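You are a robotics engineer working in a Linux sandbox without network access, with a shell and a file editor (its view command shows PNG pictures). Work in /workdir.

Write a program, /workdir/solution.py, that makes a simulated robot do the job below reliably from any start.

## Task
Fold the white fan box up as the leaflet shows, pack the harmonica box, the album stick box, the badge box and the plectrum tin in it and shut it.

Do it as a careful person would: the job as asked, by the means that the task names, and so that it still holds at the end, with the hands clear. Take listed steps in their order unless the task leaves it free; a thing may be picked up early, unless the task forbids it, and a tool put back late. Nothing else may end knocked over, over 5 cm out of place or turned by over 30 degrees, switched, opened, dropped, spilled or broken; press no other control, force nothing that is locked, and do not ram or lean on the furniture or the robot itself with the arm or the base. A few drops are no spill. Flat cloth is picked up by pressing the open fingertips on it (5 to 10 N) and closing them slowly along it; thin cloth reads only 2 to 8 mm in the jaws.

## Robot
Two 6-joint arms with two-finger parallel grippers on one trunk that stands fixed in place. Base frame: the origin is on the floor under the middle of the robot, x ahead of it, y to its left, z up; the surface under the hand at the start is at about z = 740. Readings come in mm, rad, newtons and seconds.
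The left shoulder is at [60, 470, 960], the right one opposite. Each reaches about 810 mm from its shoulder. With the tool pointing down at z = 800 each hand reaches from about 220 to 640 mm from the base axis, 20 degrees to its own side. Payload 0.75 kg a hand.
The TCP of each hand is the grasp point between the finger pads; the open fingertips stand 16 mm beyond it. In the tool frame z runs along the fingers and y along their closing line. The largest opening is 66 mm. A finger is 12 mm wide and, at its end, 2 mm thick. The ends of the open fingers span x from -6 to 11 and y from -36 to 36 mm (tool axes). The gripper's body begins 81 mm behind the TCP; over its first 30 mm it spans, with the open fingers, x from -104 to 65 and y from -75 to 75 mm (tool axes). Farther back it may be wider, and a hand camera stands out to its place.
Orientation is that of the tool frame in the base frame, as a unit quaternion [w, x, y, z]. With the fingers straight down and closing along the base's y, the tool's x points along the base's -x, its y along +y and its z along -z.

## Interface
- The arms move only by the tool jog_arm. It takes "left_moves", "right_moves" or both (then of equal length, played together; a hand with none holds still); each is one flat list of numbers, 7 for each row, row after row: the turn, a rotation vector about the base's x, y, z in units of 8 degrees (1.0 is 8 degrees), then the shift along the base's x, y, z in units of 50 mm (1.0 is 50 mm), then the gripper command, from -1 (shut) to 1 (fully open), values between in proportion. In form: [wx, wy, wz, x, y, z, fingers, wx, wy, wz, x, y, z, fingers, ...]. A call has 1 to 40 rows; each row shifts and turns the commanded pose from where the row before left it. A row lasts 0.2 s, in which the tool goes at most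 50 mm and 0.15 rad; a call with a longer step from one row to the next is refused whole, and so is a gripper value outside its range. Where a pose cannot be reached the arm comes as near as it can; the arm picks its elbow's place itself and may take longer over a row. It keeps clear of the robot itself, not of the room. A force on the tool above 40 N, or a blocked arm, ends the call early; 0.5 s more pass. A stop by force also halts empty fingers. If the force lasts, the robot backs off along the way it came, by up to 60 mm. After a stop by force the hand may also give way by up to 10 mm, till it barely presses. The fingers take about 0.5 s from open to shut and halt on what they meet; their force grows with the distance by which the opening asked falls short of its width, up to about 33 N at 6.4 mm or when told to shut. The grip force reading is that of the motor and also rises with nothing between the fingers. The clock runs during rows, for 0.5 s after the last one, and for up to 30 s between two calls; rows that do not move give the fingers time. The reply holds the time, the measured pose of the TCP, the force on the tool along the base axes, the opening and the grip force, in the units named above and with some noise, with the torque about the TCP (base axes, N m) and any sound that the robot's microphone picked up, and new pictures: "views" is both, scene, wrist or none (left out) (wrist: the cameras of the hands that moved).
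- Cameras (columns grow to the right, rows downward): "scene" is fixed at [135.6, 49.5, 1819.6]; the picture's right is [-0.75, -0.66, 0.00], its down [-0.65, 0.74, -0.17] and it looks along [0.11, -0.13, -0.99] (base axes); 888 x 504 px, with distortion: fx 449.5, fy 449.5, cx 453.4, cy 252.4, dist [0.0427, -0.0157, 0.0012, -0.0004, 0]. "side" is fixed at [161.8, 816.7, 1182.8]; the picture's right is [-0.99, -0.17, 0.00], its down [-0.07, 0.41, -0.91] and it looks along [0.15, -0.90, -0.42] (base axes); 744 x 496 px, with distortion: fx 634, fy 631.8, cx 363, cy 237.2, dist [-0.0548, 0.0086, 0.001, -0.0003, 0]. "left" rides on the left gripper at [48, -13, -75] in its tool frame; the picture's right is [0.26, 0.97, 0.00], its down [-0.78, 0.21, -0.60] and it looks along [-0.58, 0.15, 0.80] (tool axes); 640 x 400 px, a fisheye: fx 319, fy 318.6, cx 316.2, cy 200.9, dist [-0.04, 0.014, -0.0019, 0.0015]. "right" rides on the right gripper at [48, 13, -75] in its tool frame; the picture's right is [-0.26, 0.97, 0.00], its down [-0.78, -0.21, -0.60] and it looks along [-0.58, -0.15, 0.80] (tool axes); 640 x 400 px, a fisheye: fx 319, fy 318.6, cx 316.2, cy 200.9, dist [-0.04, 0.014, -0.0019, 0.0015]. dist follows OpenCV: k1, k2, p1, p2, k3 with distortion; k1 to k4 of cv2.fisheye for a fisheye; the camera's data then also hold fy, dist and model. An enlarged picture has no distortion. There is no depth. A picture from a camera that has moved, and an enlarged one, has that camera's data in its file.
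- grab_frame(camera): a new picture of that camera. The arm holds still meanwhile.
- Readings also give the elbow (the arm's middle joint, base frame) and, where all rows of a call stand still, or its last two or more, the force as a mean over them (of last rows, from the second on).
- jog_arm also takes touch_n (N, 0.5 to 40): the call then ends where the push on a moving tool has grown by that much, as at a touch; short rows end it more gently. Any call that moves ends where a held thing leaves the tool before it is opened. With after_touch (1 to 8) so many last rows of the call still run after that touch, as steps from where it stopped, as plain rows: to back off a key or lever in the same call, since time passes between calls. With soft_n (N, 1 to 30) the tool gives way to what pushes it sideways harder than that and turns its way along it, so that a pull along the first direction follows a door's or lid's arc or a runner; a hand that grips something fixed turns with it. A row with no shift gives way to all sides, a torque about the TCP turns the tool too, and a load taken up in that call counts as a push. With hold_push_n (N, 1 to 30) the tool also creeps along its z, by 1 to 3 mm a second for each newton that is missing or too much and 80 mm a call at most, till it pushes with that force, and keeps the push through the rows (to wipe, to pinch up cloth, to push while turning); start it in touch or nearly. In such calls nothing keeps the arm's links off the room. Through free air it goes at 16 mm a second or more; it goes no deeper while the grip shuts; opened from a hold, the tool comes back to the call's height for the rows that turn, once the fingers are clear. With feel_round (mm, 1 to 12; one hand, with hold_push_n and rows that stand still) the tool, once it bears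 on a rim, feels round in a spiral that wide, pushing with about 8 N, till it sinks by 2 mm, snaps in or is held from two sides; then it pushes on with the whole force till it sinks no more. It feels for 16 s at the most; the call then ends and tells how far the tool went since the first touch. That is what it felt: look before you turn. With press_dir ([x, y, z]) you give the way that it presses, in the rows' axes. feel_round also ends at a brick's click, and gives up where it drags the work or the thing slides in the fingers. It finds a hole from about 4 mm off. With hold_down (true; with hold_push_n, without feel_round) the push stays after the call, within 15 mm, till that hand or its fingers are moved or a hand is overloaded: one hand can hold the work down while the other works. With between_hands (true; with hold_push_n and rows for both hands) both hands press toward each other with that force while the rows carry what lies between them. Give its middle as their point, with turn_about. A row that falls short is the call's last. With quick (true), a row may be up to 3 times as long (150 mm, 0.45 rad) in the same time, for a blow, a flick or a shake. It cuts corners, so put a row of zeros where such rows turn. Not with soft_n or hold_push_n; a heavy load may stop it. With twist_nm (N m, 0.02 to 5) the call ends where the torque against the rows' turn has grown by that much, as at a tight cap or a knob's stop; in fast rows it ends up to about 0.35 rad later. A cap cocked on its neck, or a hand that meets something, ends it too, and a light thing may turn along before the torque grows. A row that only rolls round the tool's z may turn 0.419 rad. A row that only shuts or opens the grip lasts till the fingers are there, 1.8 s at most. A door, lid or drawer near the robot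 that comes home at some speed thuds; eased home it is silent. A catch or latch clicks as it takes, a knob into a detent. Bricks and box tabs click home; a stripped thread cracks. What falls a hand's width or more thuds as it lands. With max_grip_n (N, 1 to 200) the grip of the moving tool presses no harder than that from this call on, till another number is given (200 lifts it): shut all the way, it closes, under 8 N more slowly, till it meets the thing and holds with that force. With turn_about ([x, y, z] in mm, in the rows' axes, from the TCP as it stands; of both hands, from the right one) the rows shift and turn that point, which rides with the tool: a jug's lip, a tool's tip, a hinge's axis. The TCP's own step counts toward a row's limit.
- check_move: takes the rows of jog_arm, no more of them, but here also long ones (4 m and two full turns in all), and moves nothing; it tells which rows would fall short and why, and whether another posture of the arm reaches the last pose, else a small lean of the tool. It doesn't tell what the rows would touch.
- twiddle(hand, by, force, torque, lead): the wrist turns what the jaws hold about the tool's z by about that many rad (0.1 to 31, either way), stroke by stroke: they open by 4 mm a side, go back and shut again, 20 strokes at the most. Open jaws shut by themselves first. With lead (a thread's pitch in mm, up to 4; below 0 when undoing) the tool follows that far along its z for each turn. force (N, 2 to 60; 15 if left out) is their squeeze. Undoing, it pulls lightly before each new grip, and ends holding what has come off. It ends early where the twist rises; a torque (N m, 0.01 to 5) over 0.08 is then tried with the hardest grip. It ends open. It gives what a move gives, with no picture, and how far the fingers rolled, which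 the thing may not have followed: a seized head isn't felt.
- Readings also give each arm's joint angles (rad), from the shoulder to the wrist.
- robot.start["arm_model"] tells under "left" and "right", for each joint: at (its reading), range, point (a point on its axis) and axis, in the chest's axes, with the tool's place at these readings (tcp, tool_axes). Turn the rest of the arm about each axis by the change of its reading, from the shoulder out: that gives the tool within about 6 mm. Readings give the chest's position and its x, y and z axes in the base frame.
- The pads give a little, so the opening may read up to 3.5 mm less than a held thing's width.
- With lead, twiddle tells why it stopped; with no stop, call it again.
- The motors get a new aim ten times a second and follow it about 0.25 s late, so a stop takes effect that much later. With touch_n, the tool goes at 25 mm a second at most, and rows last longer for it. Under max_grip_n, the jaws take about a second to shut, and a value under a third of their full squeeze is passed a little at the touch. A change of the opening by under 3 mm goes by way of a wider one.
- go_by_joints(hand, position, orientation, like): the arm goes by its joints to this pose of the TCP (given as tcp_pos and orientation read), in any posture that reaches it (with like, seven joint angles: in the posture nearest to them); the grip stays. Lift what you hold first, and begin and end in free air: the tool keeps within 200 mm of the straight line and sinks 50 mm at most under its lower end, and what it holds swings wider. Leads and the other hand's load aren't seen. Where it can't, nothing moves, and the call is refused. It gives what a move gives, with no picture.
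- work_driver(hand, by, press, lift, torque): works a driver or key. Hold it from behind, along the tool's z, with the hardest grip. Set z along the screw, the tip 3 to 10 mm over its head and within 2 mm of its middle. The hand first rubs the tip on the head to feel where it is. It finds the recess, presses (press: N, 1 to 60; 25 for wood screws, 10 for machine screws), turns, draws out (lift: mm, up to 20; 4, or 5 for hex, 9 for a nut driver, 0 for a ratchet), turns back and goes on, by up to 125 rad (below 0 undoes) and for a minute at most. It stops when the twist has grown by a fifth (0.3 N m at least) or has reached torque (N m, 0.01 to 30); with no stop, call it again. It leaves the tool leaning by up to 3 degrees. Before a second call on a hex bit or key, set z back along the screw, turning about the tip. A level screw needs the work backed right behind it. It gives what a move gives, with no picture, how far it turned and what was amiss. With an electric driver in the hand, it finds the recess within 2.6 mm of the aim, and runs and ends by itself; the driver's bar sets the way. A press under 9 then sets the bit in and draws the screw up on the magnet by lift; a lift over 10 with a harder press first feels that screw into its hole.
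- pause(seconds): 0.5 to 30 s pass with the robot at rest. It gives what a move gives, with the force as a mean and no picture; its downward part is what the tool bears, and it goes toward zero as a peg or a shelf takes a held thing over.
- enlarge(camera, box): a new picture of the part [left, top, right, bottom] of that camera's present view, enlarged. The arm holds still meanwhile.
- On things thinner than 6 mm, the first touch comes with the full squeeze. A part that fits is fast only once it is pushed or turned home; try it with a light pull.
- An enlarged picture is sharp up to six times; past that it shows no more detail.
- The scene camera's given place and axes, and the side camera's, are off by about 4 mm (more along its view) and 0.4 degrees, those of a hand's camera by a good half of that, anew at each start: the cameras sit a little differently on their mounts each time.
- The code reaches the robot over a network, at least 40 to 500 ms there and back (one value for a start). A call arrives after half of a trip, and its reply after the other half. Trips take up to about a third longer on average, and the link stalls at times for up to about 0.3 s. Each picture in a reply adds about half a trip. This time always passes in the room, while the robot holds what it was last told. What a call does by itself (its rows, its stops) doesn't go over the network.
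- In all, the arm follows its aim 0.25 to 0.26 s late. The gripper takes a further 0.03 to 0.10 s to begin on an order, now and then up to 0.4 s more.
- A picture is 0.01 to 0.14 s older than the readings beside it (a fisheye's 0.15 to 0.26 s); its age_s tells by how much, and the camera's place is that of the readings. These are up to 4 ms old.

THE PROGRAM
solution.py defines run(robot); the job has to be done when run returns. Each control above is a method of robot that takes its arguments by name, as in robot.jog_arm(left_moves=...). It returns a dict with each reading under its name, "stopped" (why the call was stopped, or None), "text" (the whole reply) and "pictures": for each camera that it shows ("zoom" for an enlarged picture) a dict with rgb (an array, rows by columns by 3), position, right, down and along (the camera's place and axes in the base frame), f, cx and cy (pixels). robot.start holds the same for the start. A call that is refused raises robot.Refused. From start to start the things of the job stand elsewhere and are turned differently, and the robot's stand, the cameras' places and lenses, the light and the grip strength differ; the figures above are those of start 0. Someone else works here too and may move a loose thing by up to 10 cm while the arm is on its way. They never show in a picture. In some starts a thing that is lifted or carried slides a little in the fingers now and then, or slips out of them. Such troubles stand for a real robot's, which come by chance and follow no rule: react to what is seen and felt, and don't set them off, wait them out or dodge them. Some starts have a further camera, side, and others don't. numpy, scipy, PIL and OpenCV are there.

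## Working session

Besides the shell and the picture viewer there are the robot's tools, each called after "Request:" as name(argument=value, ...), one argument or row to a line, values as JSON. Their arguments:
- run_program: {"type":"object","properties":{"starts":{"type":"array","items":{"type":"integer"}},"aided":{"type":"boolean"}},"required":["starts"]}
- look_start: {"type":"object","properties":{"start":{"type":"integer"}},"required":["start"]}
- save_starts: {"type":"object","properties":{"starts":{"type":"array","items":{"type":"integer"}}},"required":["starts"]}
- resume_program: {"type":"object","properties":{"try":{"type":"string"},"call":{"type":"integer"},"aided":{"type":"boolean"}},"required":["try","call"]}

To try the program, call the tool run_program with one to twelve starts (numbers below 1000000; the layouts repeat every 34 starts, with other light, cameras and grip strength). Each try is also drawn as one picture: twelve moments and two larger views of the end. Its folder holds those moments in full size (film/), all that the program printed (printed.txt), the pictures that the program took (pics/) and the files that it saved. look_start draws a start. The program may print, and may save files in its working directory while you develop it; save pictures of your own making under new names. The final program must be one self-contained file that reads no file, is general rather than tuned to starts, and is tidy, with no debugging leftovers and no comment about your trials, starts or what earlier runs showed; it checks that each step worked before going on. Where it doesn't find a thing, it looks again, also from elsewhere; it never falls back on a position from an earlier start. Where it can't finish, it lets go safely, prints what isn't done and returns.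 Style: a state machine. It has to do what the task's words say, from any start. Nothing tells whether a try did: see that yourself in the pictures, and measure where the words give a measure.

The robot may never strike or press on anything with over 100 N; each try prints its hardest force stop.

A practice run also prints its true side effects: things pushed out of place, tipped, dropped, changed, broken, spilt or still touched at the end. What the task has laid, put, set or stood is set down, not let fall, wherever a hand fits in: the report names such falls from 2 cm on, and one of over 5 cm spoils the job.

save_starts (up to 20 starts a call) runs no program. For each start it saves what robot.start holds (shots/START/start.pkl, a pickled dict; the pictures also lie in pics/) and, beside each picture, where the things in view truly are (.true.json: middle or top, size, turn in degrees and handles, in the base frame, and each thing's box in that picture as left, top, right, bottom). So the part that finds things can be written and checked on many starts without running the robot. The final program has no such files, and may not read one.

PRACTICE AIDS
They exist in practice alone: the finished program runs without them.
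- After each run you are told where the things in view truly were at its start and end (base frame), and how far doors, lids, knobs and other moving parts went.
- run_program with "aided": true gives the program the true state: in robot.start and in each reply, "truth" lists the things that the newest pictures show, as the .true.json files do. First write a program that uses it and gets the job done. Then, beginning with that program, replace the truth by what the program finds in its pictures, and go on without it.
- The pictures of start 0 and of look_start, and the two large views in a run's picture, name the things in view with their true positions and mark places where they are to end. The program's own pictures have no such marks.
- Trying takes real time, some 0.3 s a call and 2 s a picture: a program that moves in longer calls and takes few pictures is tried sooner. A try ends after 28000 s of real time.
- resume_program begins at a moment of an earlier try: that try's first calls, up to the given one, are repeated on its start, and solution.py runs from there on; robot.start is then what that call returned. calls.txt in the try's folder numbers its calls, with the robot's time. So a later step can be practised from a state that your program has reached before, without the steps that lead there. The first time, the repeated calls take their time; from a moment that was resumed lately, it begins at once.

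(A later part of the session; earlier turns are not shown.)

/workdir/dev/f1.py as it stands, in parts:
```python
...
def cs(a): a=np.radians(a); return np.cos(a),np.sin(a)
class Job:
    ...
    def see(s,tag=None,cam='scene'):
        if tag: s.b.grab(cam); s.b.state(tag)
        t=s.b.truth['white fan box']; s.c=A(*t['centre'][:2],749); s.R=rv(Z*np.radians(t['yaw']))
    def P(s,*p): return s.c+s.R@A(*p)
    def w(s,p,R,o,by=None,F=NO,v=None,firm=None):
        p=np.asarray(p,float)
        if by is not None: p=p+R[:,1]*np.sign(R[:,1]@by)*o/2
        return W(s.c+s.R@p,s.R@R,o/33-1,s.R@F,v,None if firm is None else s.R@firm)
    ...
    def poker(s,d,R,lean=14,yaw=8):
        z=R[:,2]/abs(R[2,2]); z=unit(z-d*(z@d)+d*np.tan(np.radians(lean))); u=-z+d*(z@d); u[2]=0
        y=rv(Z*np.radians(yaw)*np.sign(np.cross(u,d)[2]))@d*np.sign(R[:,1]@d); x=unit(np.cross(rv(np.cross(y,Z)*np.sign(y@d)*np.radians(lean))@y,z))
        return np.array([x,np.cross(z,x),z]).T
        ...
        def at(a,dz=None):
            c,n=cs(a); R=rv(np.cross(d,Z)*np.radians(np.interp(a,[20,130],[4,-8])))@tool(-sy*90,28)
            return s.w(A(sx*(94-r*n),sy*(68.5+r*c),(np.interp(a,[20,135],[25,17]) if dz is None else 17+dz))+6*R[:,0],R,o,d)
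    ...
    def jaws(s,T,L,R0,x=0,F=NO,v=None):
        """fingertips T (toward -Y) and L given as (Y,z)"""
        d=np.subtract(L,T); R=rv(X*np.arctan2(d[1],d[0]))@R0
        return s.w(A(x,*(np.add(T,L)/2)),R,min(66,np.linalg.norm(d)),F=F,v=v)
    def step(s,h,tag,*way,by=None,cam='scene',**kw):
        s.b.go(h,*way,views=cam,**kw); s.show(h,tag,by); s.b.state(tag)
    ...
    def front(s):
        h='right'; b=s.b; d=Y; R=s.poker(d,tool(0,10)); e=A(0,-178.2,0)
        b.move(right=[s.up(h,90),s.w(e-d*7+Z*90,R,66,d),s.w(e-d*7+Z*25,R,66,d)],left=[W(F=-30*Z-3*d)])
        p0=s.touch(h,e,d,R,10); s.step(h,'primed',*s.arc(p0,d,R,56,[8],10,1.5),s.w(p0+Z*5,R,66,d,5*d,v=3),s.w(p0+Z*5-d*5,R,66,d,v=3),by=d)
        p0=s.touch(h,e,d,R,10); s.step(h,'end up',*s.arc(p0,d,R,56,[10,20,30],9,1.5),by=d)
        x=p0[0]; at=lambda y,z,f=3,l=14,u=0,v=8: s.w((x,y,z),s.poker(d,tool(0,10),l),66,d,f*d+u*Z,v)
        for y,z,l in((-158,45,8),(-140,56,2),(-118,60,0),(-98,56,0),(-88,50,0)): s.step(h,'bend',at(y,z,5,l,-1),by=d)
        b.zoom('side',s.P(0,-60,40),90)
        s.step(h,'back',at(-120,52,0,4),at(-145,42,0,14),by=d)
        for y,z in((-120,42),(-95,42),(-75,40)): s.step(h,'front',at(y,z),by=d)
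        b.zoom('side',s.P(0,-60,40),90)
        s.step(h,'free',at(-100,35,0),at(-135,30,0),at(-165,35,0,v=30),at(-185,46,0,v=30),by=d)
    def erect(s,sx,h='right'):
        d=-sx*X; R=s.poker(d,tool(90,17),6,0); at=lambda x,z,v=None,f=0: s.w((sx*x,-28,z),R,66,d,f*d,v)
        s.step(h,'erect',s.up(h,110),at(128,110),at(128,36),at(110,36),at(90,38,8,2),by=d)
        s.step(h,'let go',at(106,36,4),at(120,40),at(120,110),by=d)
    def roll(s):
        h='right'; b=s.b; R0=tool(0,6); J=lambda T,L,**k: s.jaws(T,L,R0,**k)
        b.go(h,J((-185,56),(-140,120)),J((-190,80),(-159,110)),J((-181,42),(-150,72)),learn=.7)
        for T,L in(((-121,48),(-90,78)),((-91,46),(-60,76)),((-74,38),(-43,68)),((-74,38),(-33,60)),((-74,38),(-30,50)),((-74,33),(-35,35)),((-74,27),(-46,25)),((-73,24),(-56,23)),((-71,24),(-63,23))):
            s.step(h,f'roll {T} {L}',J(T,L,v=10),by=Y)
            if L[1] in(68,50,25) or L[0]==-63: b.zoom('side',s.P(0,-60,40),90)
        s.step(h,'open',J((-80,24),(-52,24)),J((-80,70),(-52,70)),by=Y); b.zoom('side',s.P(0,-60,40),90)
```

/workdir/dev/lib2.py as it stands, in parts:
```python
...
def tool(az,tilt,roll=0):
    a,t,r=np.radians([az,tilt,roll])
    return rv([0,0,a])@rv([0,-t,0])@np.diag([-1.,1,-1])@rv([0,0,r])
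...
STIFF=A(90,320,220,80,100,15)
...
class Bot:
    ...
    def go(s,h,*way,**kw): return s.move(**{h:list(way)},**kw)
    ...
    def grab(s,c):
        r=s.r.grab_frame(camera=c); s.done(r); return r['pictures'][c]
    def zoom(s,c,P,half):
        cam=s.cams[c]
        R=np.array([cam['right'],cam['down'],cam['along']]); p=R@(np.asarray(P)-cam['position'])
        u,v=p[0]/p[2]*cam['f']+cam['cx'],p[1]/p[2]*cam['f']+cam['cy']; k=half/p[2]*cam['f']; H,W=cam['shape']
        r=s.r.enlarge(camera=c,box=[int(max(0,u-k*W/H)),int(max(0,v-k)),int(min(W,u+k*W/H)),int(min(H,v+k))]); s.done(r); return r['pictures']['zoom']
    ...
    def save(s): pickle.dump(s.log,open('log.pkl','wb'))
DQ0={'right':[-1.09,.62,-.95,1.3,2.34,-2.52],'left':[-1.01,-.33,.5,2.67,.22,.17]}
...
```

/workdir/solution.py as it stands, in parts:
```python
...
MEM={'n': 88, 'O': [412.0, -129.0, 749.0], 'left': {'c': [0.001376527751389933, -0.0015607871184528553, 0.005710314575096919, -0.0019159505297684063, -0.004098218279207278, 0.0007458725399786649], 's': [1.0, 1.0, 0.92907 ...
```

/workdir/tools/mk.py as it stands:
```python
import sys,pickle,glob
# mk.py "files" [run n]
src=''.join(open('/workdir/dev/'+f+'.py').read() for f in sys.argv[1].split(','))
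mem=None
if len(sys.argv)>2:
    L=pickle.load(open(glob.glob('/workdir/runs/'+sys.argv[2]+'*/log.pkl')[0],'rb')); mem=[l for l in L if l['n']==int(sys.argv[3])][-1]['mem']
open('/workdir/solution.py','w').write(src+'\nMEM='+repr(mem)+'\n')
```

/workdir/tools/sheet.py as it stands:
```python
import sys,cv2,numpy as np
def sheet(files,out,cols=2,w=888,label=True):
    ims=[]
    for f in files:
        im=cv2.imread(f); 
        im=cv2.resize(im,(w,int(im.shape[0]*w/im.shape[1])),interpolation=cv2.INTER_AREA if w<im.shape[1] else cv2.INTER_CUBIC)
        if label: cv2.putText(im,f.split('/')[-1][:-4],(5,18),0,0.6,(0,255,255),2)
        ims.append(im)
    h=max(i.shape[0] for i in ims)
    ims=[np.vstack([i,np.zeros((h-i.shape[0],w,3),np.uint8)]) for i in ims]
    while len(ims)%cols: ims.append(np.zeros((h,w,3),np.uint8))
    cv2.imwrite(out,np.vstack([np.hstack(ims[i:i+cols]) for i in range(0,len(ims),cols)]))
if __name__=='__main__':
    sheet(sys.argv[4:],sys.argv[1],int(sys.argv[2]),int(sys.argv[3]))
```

Request:
resume_program(
  try="040_start0",
  call=88,
  aided=true,
)

```text
start 0: the program ran to its end; ended at 190 s after 31 calls; force stops 0; side effects: fan box is still touched; fan box inner is still touched; picture: runs/042_start0/film.png
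truly, at the start (base frame, mm): white fan box middle [412.0, -129.0, 750.0], turned 0.0 degrees; harmonica box middle [359.0, 318.0, 760.0], turned 108.0 degrees; white fan box inside top [412.0, -127.0, 752.0], turned 0.0 degrees; album stick box middle [311.0, -363.0, 758.0], turned -176.0 degrees; badge box middle [394.0, -443.0, 758.0], turned -158.0 degrees; plectrum tin middle [282.0, 212.0, 758.0], turned -55.0 degrees; white fan box left lid wing middle [308.0, 64.0, 750.0], turned to 0.0 degrees (shut 90.0, open 0.0); white fan box lid middle [412.0, 61.0, 750.0], turned to 0.0 degrees (shut 90.0, open 0.0); white fan box left back ear middle [298.0, -32.0, 750.0], turned to 0.0 degrees (shut 90.0, open 0.0); white fan box back wall middle [412.0, -31.0, 750.0], turned to -0.0 degrees (shut 90.0, open 0.0); packing project board middle [397.0, -70.0, 744.0], turned -90.0 degrees; white fan box lid flap middle [412.0, 148.0, 750.0], turned to 0.0 degrees (shut 90.0, open 0.0); white fan box left side middle [297.0, -129.0, 750.0], turned to 0.0 degrees (shut 90.0, open 0.0); white fan box right lid wing middle [516.0, 64.0, 750.0], turned to 0.0 degrees (shut 90.0, open 0.0); white fan box right back ear middle [526.0, -32.0, 750.0], turned to 0.0 degrees (shut 90.0, open 0.0); white fan box right side middle [527.0, -129.0, 750.0], turned to 0.0 degrees (shut 90.0, open 0.0)
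truly, at the end (base frame, mm): white fan box middle [406.0, -113.0, 750.0], turned 0.0 degrees; harmonica box middle [359.0, 318.0, 760.0], turned 108.0 degrees; white fan box inside top [406.0, -111.0, 752.0], turned 0.0 degrees; album stick box middle [311.0, -363.0, 758.0], turned -176.0 degrees; badge box middle [394.0, -443.0, 758.0], turned -158.0 degrees; plectrum tin middle [282.0, 212.0, 758.0], turned -55.0 degrees; white fan box inner wall middle [405.0, -173.0, 814.0], turned to 6.5 degrees (shut 90.0, open 0.0); packing project board middle [397.0, -70.0, 744.0], turned -90.0 degrees; white fan box wall top middle [405.0, -198.0, 801.0], turned to 74.6 degrees (shut 90.0, open 0.0); white fan box back wall middle [406.0, -16.0, 750.0], turned to 0.2 degrees (shut 90.0, open 0.0); white fan box front wall middle [405.0, -193.0, 775.0], turned to 71.5 degrees (shut 90.0, open 0.0); white fan box right back ear middle [480.0, -28.0, 781.0], turned to 52.9 degrees (shut 90.0, open 0.0); white fan box left back ear middle [331.0, -28.0, 782.0], turned to 54.9 degrees (shut 90.0, open 0.0); white fan box right front ear middle [472.0, -181.0, 783.0], turned to 91.8 degrees (shut 90.0, open 0.0); white fan box left front ear middle [336.0, -178.0, 784.0], turned to 95.9 degrees (shut 90.0, open 0.0); white fan box right side middle [501.0, -114.0, 775.0], turned to 75.2 degrees (shut 90.0, open 0.0)
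truly, parts that move: white fan box left lid wing turns from 90 (shut) to 0 (open) degrees: 0 at the start, 0 to 0 on the way, 0 at the end; white fan box lid turns from 90 (shut) to 0 (open) degrees: 0 at the start, -0.1 to 0 on the way, -0.1 at the end; white fan box left back ear turns from 90 (shut) to 0 (open) degrees: 0 at the start, 0 to 56.7 on the way, 54.9 at the end; white fan box back wall turns from 90 (shut) to 0 (open) degrees: -0 at the start, -0 to 0.2 on the way, 0.2 at the end; white fan box lid flap turns from 90 (shut) to 0 (open) degrees: 0 at the start, 0 to 0 on the way, 0 at the end; white fan box left side turns from 90 (shut) to 0 (open) degrees: 0 at the start, 0 to 83.8 on the way, 67.8 at the end; white fan box right lid wing turns from 90 (shut) to 0 (open) degrees: 0 at the start, 0 to 0 on the way, 0 at the end; white fan box right back ear turns from 90 (shut) to 0 (open) degrees: 0 at the start, 0 to 61.5 on the way, 52.9 at the end
r [ 3.2 -1.1  0.9] F [-1.3 -2.2  2.3] w 42.6 t 174.6
[104] roll (-121, 48) (-90, 78) box [-7. 16.  1.] 0.0 0 {'iw': 1, 'wt': 56, 'fw': 54, 'rbe': 61, 'lbe': 56, 'rfe': 90, 'rs': 72, 'ls': 67, 'lfe': 89}
[105] roll (-91, 46) (-60, 76) r [  3.4 -93.   47.5] err [ 3.6 -2.1  1.4] F [-1.9 -1.9  0.9] w 42.7 t 176.1
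[105] roll (-91, 46) (-60, 76) box [-7. 16.  1.] 0.0 0 {'iw': 2, 'wt': 61, 'fw': 73, 'rbe': 61, 'lbe': 56, 'rfe': 90, 'rs': 72, 'ls': 67, 'lfe': 89}
[106] roll (-74, 38) (-43, 68) r [  5.  -76.2  41. ] err [ 5.  -2.3  3. ] F [-1.4 -3.3  4.3] w 42.9 t 177.3
[106] roll (-74, 38) (-43, 68) box [-7. 16.  1.] 0.0 0 {'iw': 3, 'wt': 61, 'fw': 87, 'rbe': 61, 'lbe': 56, 'rfe': 105, 'rs': 74, 'ls': 67, 'lfe': 109}
[108] roll (-74, 38) (-33, 60) r [  4.5 -74.6  43.3] err [ 4.9 -0.7  5.7] F [-1.5 -3.   2.3] w 46.7 t 179.0
[108] roll (-74, 38) (-33, 60) box [-7. 16.  1.] 0.0 0 {'iw': 4, 'wt': 62, 'fw': 95, 'rbe': 61, 'lbe': 56, 'rfe': 118, 'rs': 78, 'ls': 67, 'lfe': 124}
[109] roll (-74, 38) (-30, 50) r [  6.3 -74.1  49.2] err [ 6.5 -0.2 11.4] F [-6.5 -9.  15.6] w 45.5 t 180.8
[109] roll (-74, 38) (-30, 50) box [-7. 16.  1.] 0.0 0 {'iw': 11, 'wt': 64, 'fw': 94, 'rbe': 61, 'lbe': 56, 'rfe': 122, 'rs': 80, 'ls': 67, 'lfe': 128}
[111] roll (-74, 33) (-35, 35) r [  6.5 -67.7  56.4] err [ 6.6  5.7 24. ] F [-12.5 -11.9  28.3] w 37.9 t 182.4
[111] roll (-74, 33) (-35, 35) box [-7. 16.  1.] 0.0 0 {'iw': 14, 'wt': 65, 'fw': 94, 'rbe': 61, 'lbe': 56, 'rfe': 123, 'rs': 81, 'ls': 67, 'lfe': 130}
[112] roll (-74, 27) (-46, 25) r [  6.7 -57.8  58.8] err [ 6.8 16.1 32.6] F [-13.8 -11.3  31. ] w 27.8 t 183.6
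[112] roll (-74, 27) (-46, 25) box [-7. 16.  1.] 0.0 0 {'iw': 14, 'wt': 67, 'fw': 93, 'rbe': 60, 'lbe': 56, 'rfe': 124, 'rs': 82, 'ls': 67, 'lfe': 131}
[114] roll (-73, 24) (-56, 23) r [  6.7 -49.8  56.2] err [ 6.7 23.7 32.9] F [-3.2  3.8 23.2] w 18.0 t 185.5
[114] roll (-73, 24) (-56, 23) box [-7. 16.  1.] 0.0 0 {'iw': 13, 'wt': 73, 'fw': 91, 'rbe': 58, 'lbe': 56, 'rfe': 125, 'rs': 84, 'ls': 67, 'lfe': 132}
[115] roll (-71, 24) (-63, 23) r [  7.1 -51.6  55.9] err [ 7.2 19.3 32.2] F [-10.2  -7.   29.7] w 7.8 t 186.9
[115] roll (-71, 24) (-63, 23) box [-6. 16.  1.] 0.0 0 {'iw': 11, 'wt': 84, 'fw': 83, 'rbe': 56, 'lbe': 56, 'rfe': 117, 'rs': 86, 'ls': 67, 'lfe': 123}
[117] open r [  2.9 -79.6  71.9] err [3.  0.6 1.9] F [-0.5 -0.6 -0.5] w 28.3 t 188.8
[117] open box [-6. 16.  1.] 0.0 0 {'iw': 6, 'wt': 76, 'fw': 71, 'rbe': 52, 'lbe': 54, 'rfe': 92, 'rs': 75, 'ls': 67, 'lfe': 96}
```

```bash
cd /workdir; head -28 runs/042_start0/printed.txt; python3 tools/sheet.py /tmp/s.png 2 700 runs/042_start0/pics/*zoom.png
```

```text
[90] bend r [   5. -161.   53.] err [ 0.3 -3.1 -1. ] F [-4.4 -8.   2.3] w 65.9 t 151.0
[90] bend box [-7. 16.  1.] 0.0 0 {'iw': 14, 'wt': 18, 'fw': 15, 'rbe': 61, 'lbe': 56, 'rfe': 90, 'rs': 72, 'ls': 67, 'lfe': 89}
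[91] bend r [   5.7 -142.7   62.9] err [ 0.9 -0.8  0. ] F [-1.2 -5.   1.7] w 65.9 t 152.3
[91] bend box [-7. 16.  1.] 0.0 0 {'iw': 14, 'wt': 42, 'fw': 14, 'rbe': 61, 'lbe': 56, 'rfe': 90, 'rs': 72, 'ls': 67, 'lfe': 89}
[92] bend r [   5.9 -120.1   67.3] err [ 0.9 -0.2  0.6] F [-0.8 -4.8  0.4] w 65.9 t 153.7
[92] bend box [-7. 16.  1.] 0.0 0 {'iw': 13, 'wt': 66, 'fw': 15, 'rbe': 61, 'lbe': 56, 'rfe': 90, 'rs': 72, 'ls': 67, 'lfe': 89}
[93] bend r [  5.2 -99.2  62.9] err [0.1 0.7 0.2] F [-1.8 -4.   1. ] w 65.9 t 155.1
[93] bend box [-7. 16.  1.] 0.0 0 {'iw': 11, 'wt': 92, 'fw': 15, 'rbe': 61, 'lbe': 56, 'rfe': 90, 'rs': 72, 'ls': 67, 'lfe': 89}
[94] back r [   5.6 -144.9    6. ] err [ 0.8 -0.2  1.1] F [-1.4 -1.3  1.2] w 65.6 t 158.3
[94] back box [-7. 16.  1.] 0.0 0 {'iw': 1, 'wt': 45, 'fw': 3, 'rbe': 61, 'lbe': 56, 'rfe': 90, 'rs': 72, 'ls': 67, 'lfe': 89}
[95] corner r [   8.6 -119.3    1.2] err [ 3.9 -5.3  0.2] F [-3.3 -8.8  5.9] w 65.9 t 160.5
[95] corner box [-7. 16.  1.] 0.0 0 {'iw': 1, 'wt': 49, 'fw': 12, 'rbe': 61, 'lbe': 56, 'rfe': 90, 'rs': 72, 'ls': 67, 'lfe': 89}
[96] front r [   8.5 -116.1   12.8] err [ 4.  -5.2 -2.6] F [ 1.  -2.5 -5. ] w 65.9 t 161.7
[96] front box [-7. 16.  1.] 0.0 0 {'iw': 1, 'wt': 47, 'fw': 25, 'rbe': 61, 'lbe': 56, 'rfe': 90, 'rs': 72, 'ls': 67, 'lfe': 89}
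[97] front r [   8.4 -105.5   29. ] err [ 3.8 -3.9 -1.7] F [ 1.6 -3.3 -5. ] w 65.9 t 163.1
[97] front box [-7. 16.  1.] 0.0 0 {'iw': 1, 'wt': 46, 'fw': 47, 'rbe': 61, 'lbe': 56, 'rfe': 90, 'rs': 72, 'ls': 67, 'lfe': 89}
[98] front r [  7.  -89.6  39.9] err [ 2.2 -3.  -0.5] F [-0.7 -4.3 -0.6] w 65.9 t 164.4
[98] front box [-7. 16.  1.] 0.0 0 {'iw': 1, 'wt': 46, 'fw': 69, 'rbe': 61, 'lbe': 56, 'rfe': 90, 'rs': 72, 'ls': 67, 'lfe': 89}
[99] front r [  6.8 -79.7  42.4] err [ 2.1 -4.4 -0.5] F [-2.  -5.4  0.3] w 65.9 t 165.6
[99] front box [-7. 16.  1.] 0.0 0 {'iw': 1, 'wt': 45, 'fw': 83, 'rbe': 61, 'lbe': 56, 'rfe': 90, 'rs': 72, 'ls': 67, 'lfe': 92}
[101] free r [   3.3 -184.8   44.8] err [-1.7  0.1 -1.3] F [ 2.7  1.8 -1.9] w 65.8 t 169.2
[101] free box [-7. 16.  1.] 0.0 0 {'wt': 39, 'fw': 35, 'rbe': 61, 'lbe': 56, 'rfe': 90, 'rs': 72, 'ls': 67, 'lfe': 92}
[102] before roll box [-7. 16.  1.] 0.0 0 {'wt': 39, 'fw': 34, 'rbe': 61, 'lbe': 56, 'rfe': 90, 'rs': 72, 'ls': 67, 'lfe': 92}
[104] roll (-121, 48) (-90, 78) r [   3.1 -121.9   49.1] err [ 3.2 -1.1  0.9] F [-1.3 -2.2  2.3] w 42.6 t 174.6
[104] roll (-121, 48) (-90, 78) box [-7. 16.  1.] 0.0 0 {'iw': 1, 'wt': 56, 'fw': 54, 'rbe': 61, 'lbe': 56, 'rfe': 90, 'rs': 72, 'ls': 67, 'lfe': 89}
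[105] roll (-91, 46) (-60, 76) r [  3.4 -93.   47.5] err [ 3.6 -2.1  1.4] F [-1.9 -1.9  0.9] w 42.7 t 176.1
[105] roll (-91, 46) (-60, 76) box [-7. 16.  1.] 0.0 0 {'iw': 2, 'wt': 61, 'fw': 73, 'rbe': 61, 'lbe': 56, 'rfe': 90, 'rs': 72, 'ls': 67, 'lfe': 89}
[106] roll (-74, 38) (-43, 68) r [  5.  -76.2  41. ] err [ 5.  -2.3  3. ] F [-1.4 -3.3  4.3] w 42.9 t 177.3
```

View /tmp/s.png

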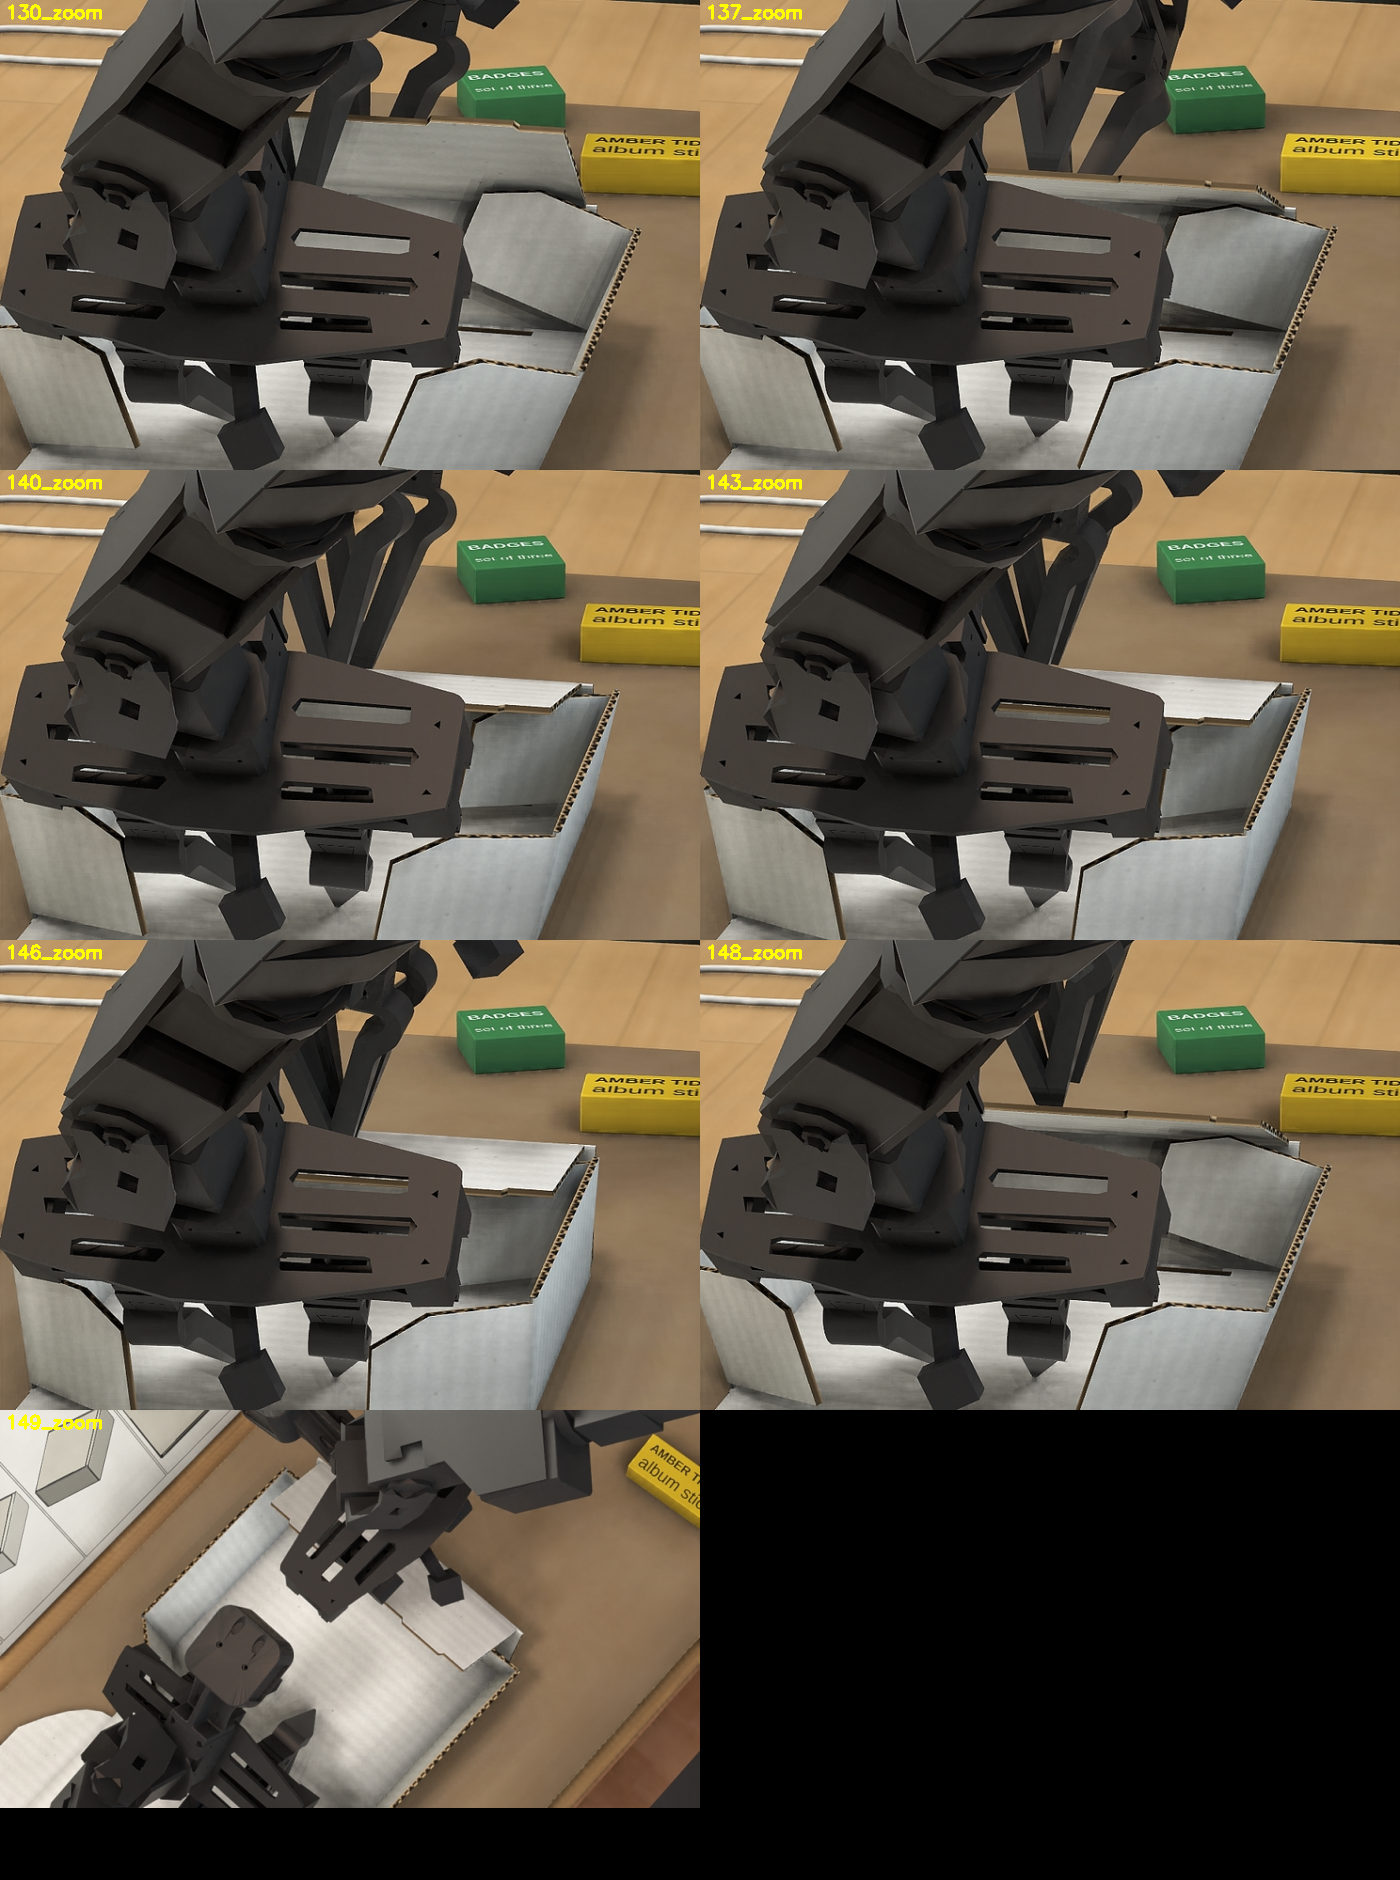

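```bash
cd /workdir
python3 - <<'E'
s=open('dev/f1.py').read()
a=s.index("        x=p0[0]; at=lambda y,z,f=3"); b=s.index("    def erect(s")
s=s[:a]+'''        x=p0[0]; at=lambda y,z,f=3,l=14,u=0,v=8: s.w((x,y,z),s.poker(d,tool(0,10),l),66,d,f*d+u*Z,v)
        s.step(h,'bend',at(-167,44,4,11,1),at(-158,54,5,6),at(-142,63,4,2,-1),at(-120,67,4,0,-1),at(-98,62,4,0,-1),by=d)
        s.step(h,'corner',at(-120,63,0,2,v=14),at(-150,52,0,10,v=14),at(-175,36,0,20,v=14),at(-165,20,0,24,v=14),at(-145,5,0,24,v=14),at(-138,1,0,24,-3),at(-114,1,5,24,-2,5),by=d)
        s.step(h,'front',*[at(-71-42*c-1.5*n,1+42*n,2.5*n,24-a/9,2.5*c) for a in(20,45,70,88) for c,n in[cs(a)]],by=d)
        s.step(h,'free',at(-100,30,0),at(-135,25,0),at(-165,35,0,v=30),at(-185,46,0,v=30),by=d)
'''+s[b:]
a=s.index("    def roll(s")
s=s[:a]+'''    def roll(s):
        h='right'; b=s.b; R0=tool(0,6); J=lambda T,L,**k: s.jaws(T,L,R0,**k)
        b.go(h,J((-185,56),(-140,120)),J((-190,80),(-159,110)),J((-181,40),(-150,70)),learn=.7)
        for T,L,f in(((-121,44),(-90,74),0),((-95,44),(-65,74),0),((-80,38),(-48,70),1),((-75,32),(-40,63),2),((-75,28),(-37,53),2),((-75,26),(-40,40),4),((-74,24),(-48,28),4),((-73,22),(-57,23),3),((-71,22),(-63,22),3)):
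            s.step(h,f'roll {T} {L}',J(T,L,v=8,F=-f*Z),by=Y)
            if L[1] in(70,53,28) or L[0]==-63: b.zoom('side',s.P(0,-60,40),90)
        s.step(h,'open',J((-80,24),(-52,24)),J((-80,70),(-52,70)),by=Y); b.zoom('side',s.P(0,-60,40),90)
'''
open('dev/f1.py','w').write(s)
E
cat > dev/e18.py <<'E'
def run(robot):
    b=Bot(robot,DQ0,MEM); b.grab('scene'); j=Job(b)
    j.front(); j.see('before roll')
    j.roll(); b.zoom('scene',j.P(0,-30,40),130)
    b.save()
E
python3 tools/mk.py lib2,f1,e18 034 71
```

```text
(no output)
```

Request:
resume_program(
  try="034_start0",
  call=71,
  aided=true,
)

```text
start 0: the program ran to its end; ended at 164 s after 30 calls; force stops 2, the hardest at 40 N; side effects: fan box inner is still touched; picture: runs/043_start0/film.png
truly, at the start (base frame, mm): white fan box middle [412.0, -129.0, 750.0], turned 0.0 degrees; harmonica box middle [359.0, 318.0, 760.0], turned 108.0 degrees; white fan box inside top [412.0, -127.0, 752.0], turned 0.0 degrees; album stick box middle [311.0, -363.0, 758.0], turned -176.0 degrees; badge box middle [394.0, -443.0, 758.0], turned -158.0 degrees; plectrum tin middle [282.0, 212.0, 758.0], turned -55.0 degrees; white fan box left lid wing middle [308.0, 64.0, 750.0], turned to 0.0 degrees (shut 90.0, open 0.0); white fan box lid middle [412.0, 61.0, 750.0], turned to 0.0 degrees (shut 90.0, open 0.0); white fan box left back ear middle [298.0, -32.0, 750.0], turned to 0.0 degrees (shut 90.0, open 0.0); white fan box back wall middle [412.0, -31.0, 750.0], turned to -0.0 degrees (shut 90.0, open 0.0); packing project board middle [397.0, -70.0, 744.0], turned -90.0 degrees; white fan box lid flap middle [412.0, 148.0, 750.0], turned to 0.0 degrees (shut 90.0,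 open 0.0); white fan box left side middle [297.0, -129.0, 750.0], turned to 0.0 degrees (shut 90.0, open 0.0); white fan box right lid wing middle [516.0, 64.0, 750.0], turned to 0.0 degrees (shut 90.0, open 0.0); white fan box right back ear middle [526.0, -32.0, 750.0], turned to 0.0 degrees (shut 90.0, open 0.0); white fan box right side middle [527.0, -129.0, 750.0], turned to 0.0 degrees (shut 90.0, open 0.0)
truly, at the end (base frame, mm): white fan box middle [404.0, -106.0, 750.0], turned -1.0 degrees; harmonica box middle [359.0, 318.0, 760.0], turned 108.0 degrees; white fan box inside top [404.0, -104.0, 752.0], turned -1.0 degrees; album stick box middle [311.0, -363.0, 758.0], turned -176.0 degrees; badge box middle [394.0, -443.0, 758.0], turned -158.0 degrees; plectrum tin middle [282.0, 212.0, 758.0], turned -55.0 degrees; white fan box inner wall middle [403.0, -158.0, 819.0], turned to 3.5 degrees (shut 90.0, open 0.0); packing project board middle [397.0, -70.0, 744.0], turned -90.0 degrees; white fan box wall top middle [403.0, -181.0, 803.0], turned to 61.6 degrees (shut 90.0, open 0.0); white fan box front wall middle [403.0, -181.0, 776.0], turned to 81.9 degrees (shut 90.0, open 0.0); white fan box back wall middle [406.0, -8.0, 750.0], turned to -0.0 degrees (shut 90.0, open 0.0); white fan box right back ear middle [476.0, -25.0, 781.0], turned to 61.5 degrees (shut 90.0, open 0.0); white fan box right front ear middle [470.0, -173.0, 782.0], turned to 94.6 degrees (shut 90.0, open 0.0); white fan box left back ear middle [332.0, -20.0, 782.0], turned to 56.7 degrees (shut 90.0, open 0.0); white fan box left front ear middle [334.0, -169.0, 783.0], turned to 97.7 degrees (shut 90.0, open 0.0); white fan box right side middle [499.0, -107.0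, 775.0], turned to 76.0 degrees (shut 90.0, open 0.0)
truly, parts that move: white fan box left lid wing turns from 90 (shut) to 0 (open) degrees: 0 at the start, 0 to 0 on the way, 0 at the end; white fan box lid turns from 90 (shut) to 0 (open) degrees: 0 at the start, 0 to 0 on the way, 0 at the end; white fan box left back ear turns from 90 (shut) to 0 (open) degrees: 0 at the start, 0 to 56.7 on the way, 56.7 at the end; white fan box back wall turns from 90 (shut) to 0 (open) degrees: -0 at the start, -0 to 0.2 on the way, -0 at the end; white fan box lid flap turns from 90 (shut) to 0 (open) degrees: 0 at the start, 0 to 0 on the way, 0 at the end; white fan box left side turns from 90 (shut) to 0 (open) degrees: 0 at the start, 0 to 66.2 on the way, 61.6 at the end; white fan box right lid wing turns from 90 (shut) to 0 (open) degrees: 0 at the start, 0 to 0 on the way, 0 at the end; white fan box right back ear turns from 90 (shut) to 0 (open) degrees: 0 at the start, 0 to 61.5 on the way, 61.5 at the end
: 56, 'rs': 65, 'ls': 61, 'iw': 4, 'wt': 62, 'fw': 84, 'lfe': 109, 'rfe': 108}
[90] roll (-75, 32) (-40, 63) r [  4.5 -74.1  35.4] err [4.6 1.  3.8] F [-1.8 -1.7  6.3] w 47.3 t 153.1
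[90] roll (-75, 32) (-40, 63) box [-7. 16.  1.] 0.0 0 {'rbe': 61, 'lbe': 56, 'rs': 69, 'ls': 61, 'iw': 4, 'wt': 63, 'fw': 91, 'lfe': 122, 'rfe': 121}
[91] roll (-75, 28) (-37, 53) r [  4.2 -71.   36.1] err [4.3 4.2 9. ] F [-0.7 -0.6  5.3] w 46.9 t 154.3
[91] roll (-75, 28) (-37, 53) box [-7. 16.  1.] 0.0 0 {'rbe': 61, 'lbe': 56, 'rs': 74, 'ls': 61, 'iw': 4, 'wt': 64, 'fw': 97, 'lfe': 133, 'rfe': 132}
[93] roll (-75, 26) (-40, 40) r [  5.6 -68.4  44.1] err [ 5.8  6.5 18.8] F [-13.2 -11.8  32.5] w 38.2 t 155.7
[93] roll (-75, 26) (-40, 40) box [-7. 16.  1.] 0.0 0 {'rbe': 61, 'lbe': 56, 'rs': 76, 'ls': 61, 'iw': 7, 'wt': 63, 'fw': 98, 'lfe': 138, 'rfe': 137}
   94 ['stopped in row 2 (right hand): the force on the tool passed its limit at 40 N (the readings are from after the stop); the commanded pose is now the measured one']
  STOP stopped in row 2 (right hand): the force on the tool passed its limit at 40 N (the readings are from after the stop); the commanded pose is now the measured one
[94] roll (-74, 24) (-48, 28) r [  8.1 -66.5  53.7] err [0. 0. 0.] F [-1.3 -3.5  5.9] w 34.6 t 157.1
[94] roll (-74, 24) (-48, 28) box [-7. 16.  1.] 0.0 0 {'rbe': 61, 'lbe': 56, 'rs': 77, 'ls': 61, 'iw': 4, 'wt': 66, 'fw': 96, 'lfe': 130, 'rfe': 129}
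   96 ['stopped in row 5 (right hand): the force on the tool passed its limit at 40 N (the readings are from after the stop); the commanded pose is now the measured one']
  STOP stopped in row 5 (right hand): the force on the tool passed its limit at 40 N (the readings are from after the stop); the commanded pose is now the measured one
[96] roll (-73, 22) (-57, 23) r [ 10.4 -56.7  57.9] err [0. 0. 0.] F [-0.7 -1.7  6.4] w 17.4 t 159.5
[96] roll (-73, 22) (-57, 23) box [-6. 19.  1.] 0.0 0 {'rbe': 61, 'lbe': 56, 'rs': 78, 'ls': 61, 'iw': 5, 'wt': 66, 'fw': 96, 'lfe': 130, 'rfe': 131}
[97] roll (-71, 22) (-63, 22) r [ 10.8 -46.6  58.3] err [10.7 24.4 36.6] F [-8.6 -3.8 34.7] w 8.0 t 161.5
[97] roll (-71, 22) (-63, 22) box [-6. 19.  1.] 0.0 0 {'rbe': 61, 'lbe': 56, 'rs': 79, 'ls': 61, 'iw': 5, 'wt': 69, 'fw': 96, 'lfe': 131, 'rfe': 131}
[99] open r [  1.5 -76.8  69. ] err [ 1.4  3.1 -1. ] F [ 1.2  0.1 -0.6] w 27.8 t 163.2
[99] open box [-8. 22.  1.] -1.0 0 {'rbe': 61, 'lbe': 56, 'rs': 76, 'ls': 61, 'iw': 3, 'wt': 64, 'fw': 82, 'lfe': 100, 'rfe': 97}
```

```bash
cd /workdir; head -20 runs/043_start0/printed.txt; python3 tools/sheet.py /tmp/s.png 2 700 runs/043_start0/pics/*zoom.png
```

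```text
[75] edge r [   5.8 -179.9    0.8] err [ 0.2 -1.8  0.1] F [-1.8 -9.9  3.4] w 65.9 t 121.2
[76] primed r [   4.  -183.5    4.4] err [-2.   0.6 -1.6] F [ 2.2  0.6 -1.3] w 64.4 t 123.0
[76] primed box [-7. 15.  1.] -1.0 0 {'rbe': 61, 'lbe': 56, 'rs': 62, 'ls': 66, 'fw': 1, 'lfe': 64, 'rfe': 66}
[78] edge r [   4.3 -179.4    1.1] err [-1.3 -1.5  0.1] F [-1.1 -9.4  2.2] w 65.3 t 125.9
[79] end up r [   4.5 -174.8   28.8] err [ 0.3 -3.2 -0.5] F [-0.8 -9.9 -0.7] w 65.4 t 128.0
[79] end up box [-7. 15.  1.] 0.0 0 {'rbe': 61, 'lbe': 56, 'rs': 62, 'ls': 66, 'iw': 8, 'wt': 9, 'fw': 7, 'lfe': 64, 'rfe': 66}
[80] bend r [  5.1 -97.1  62.4] err [0.7 0.3 0.5] F [-0.6 -5.7  1.4] w 64.7 t 131.4
[80] bend box [-7. 16.  1.] 0.0 0 {'rbe': 61, 'lbe': 56, 'rs': 62, 'ls': 66, 'iw': 11, 'wt': 94, 'fw': 14, 'lfe': 65, 'rfe': 66}
[81] corner r [   7.1 -119.5    1. ] err [ 2.9 -5.9 -0.3] F [-3.1 -9.   4.4] w 65.2 t 136.1
[81] corner box [-7. 16.  1.] 0.0 0 {'rbe': 61, 'lbe': 56, 'rs': 62, 'ls': 66, 'iw': 1, 'wt': 51, 'fw': 10, 'lfe': 65, 'rfe': 67}
[82] front r [  6.7 -78.6  43. ] err [ 2.4 -5.3 -0.2] F [-3.1 -5.7  1.3] w 64.7 t 138.9
[82] front box [-7. 16.  1.] 0.0 0 {'rbe': 61, 'lbe': 56, 'rs': 62, 'ls': 66, 'wt': 41, 'fw': 83, 'lfe': 93, 'rfe': 93}
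[83] free r [   3.7 -183.4   44.8] err [-0.4  0.9 -1.5] F [ 2.8  2.1 -0.9] w 64.5 t 142.1
[83] free box [-7. 16.  1.] 0.0 0 {'rbe': 61, 'lbe': 56, 'rs': 62, 'ls': 61, 'wt': 38, 'fw': 34, 'lfe': 93, 'rfe': 70}
[84] before roll box [-7. 16.  1.] 0.0 0 {'rbe': 61, 'lbe': 56, 'rs': 62, 'ls': 61, 'wt': 38, 'fw': 34, 'lfe': 93, 'rfe': 70}
[86] roll (-121, 44) (-90, 74) r [   2.4 -122.2   44.6] err [ 2.5 -1.3  0.5] F [-2.4 -1.4  1.5] w 42.8 t 147.6
[86] roll (-121, 44) (-90, 74) box [-7. 16.  1.] 0.0 0 {'rbe': 61, 'lbe': 56, 'rs': 62, 'ls': 61, 'iw': 1, 'wt': 58, 'fw': 55, 'lfe': 69, 'rfe': 70}
[87] roll (-95, 44) (-65, 74) r [  2.4 -96.3  43.6] err [ 2.6 -1.2 -0.2] F [-3.3 -2.6  3.2] w 42.8 t 149.2
[87] roll (-95, 44) (-65, 74) box [-7. 16.  1.] 0.0 0 {'rbe': 61, 'lbe': 56, 'rs': 63, 'ls': 61, 'iw': 2, 'wt': 61, 'fw': 72, 'lfe': 89, 'rfe': 88}
[88] roll (-80, 38) (-48, 70) r [  4.  -79.7  39. ] err [4.3 0.  1.1] F [-1.  -2.3  4.2] w 45.0 t 151.1
```

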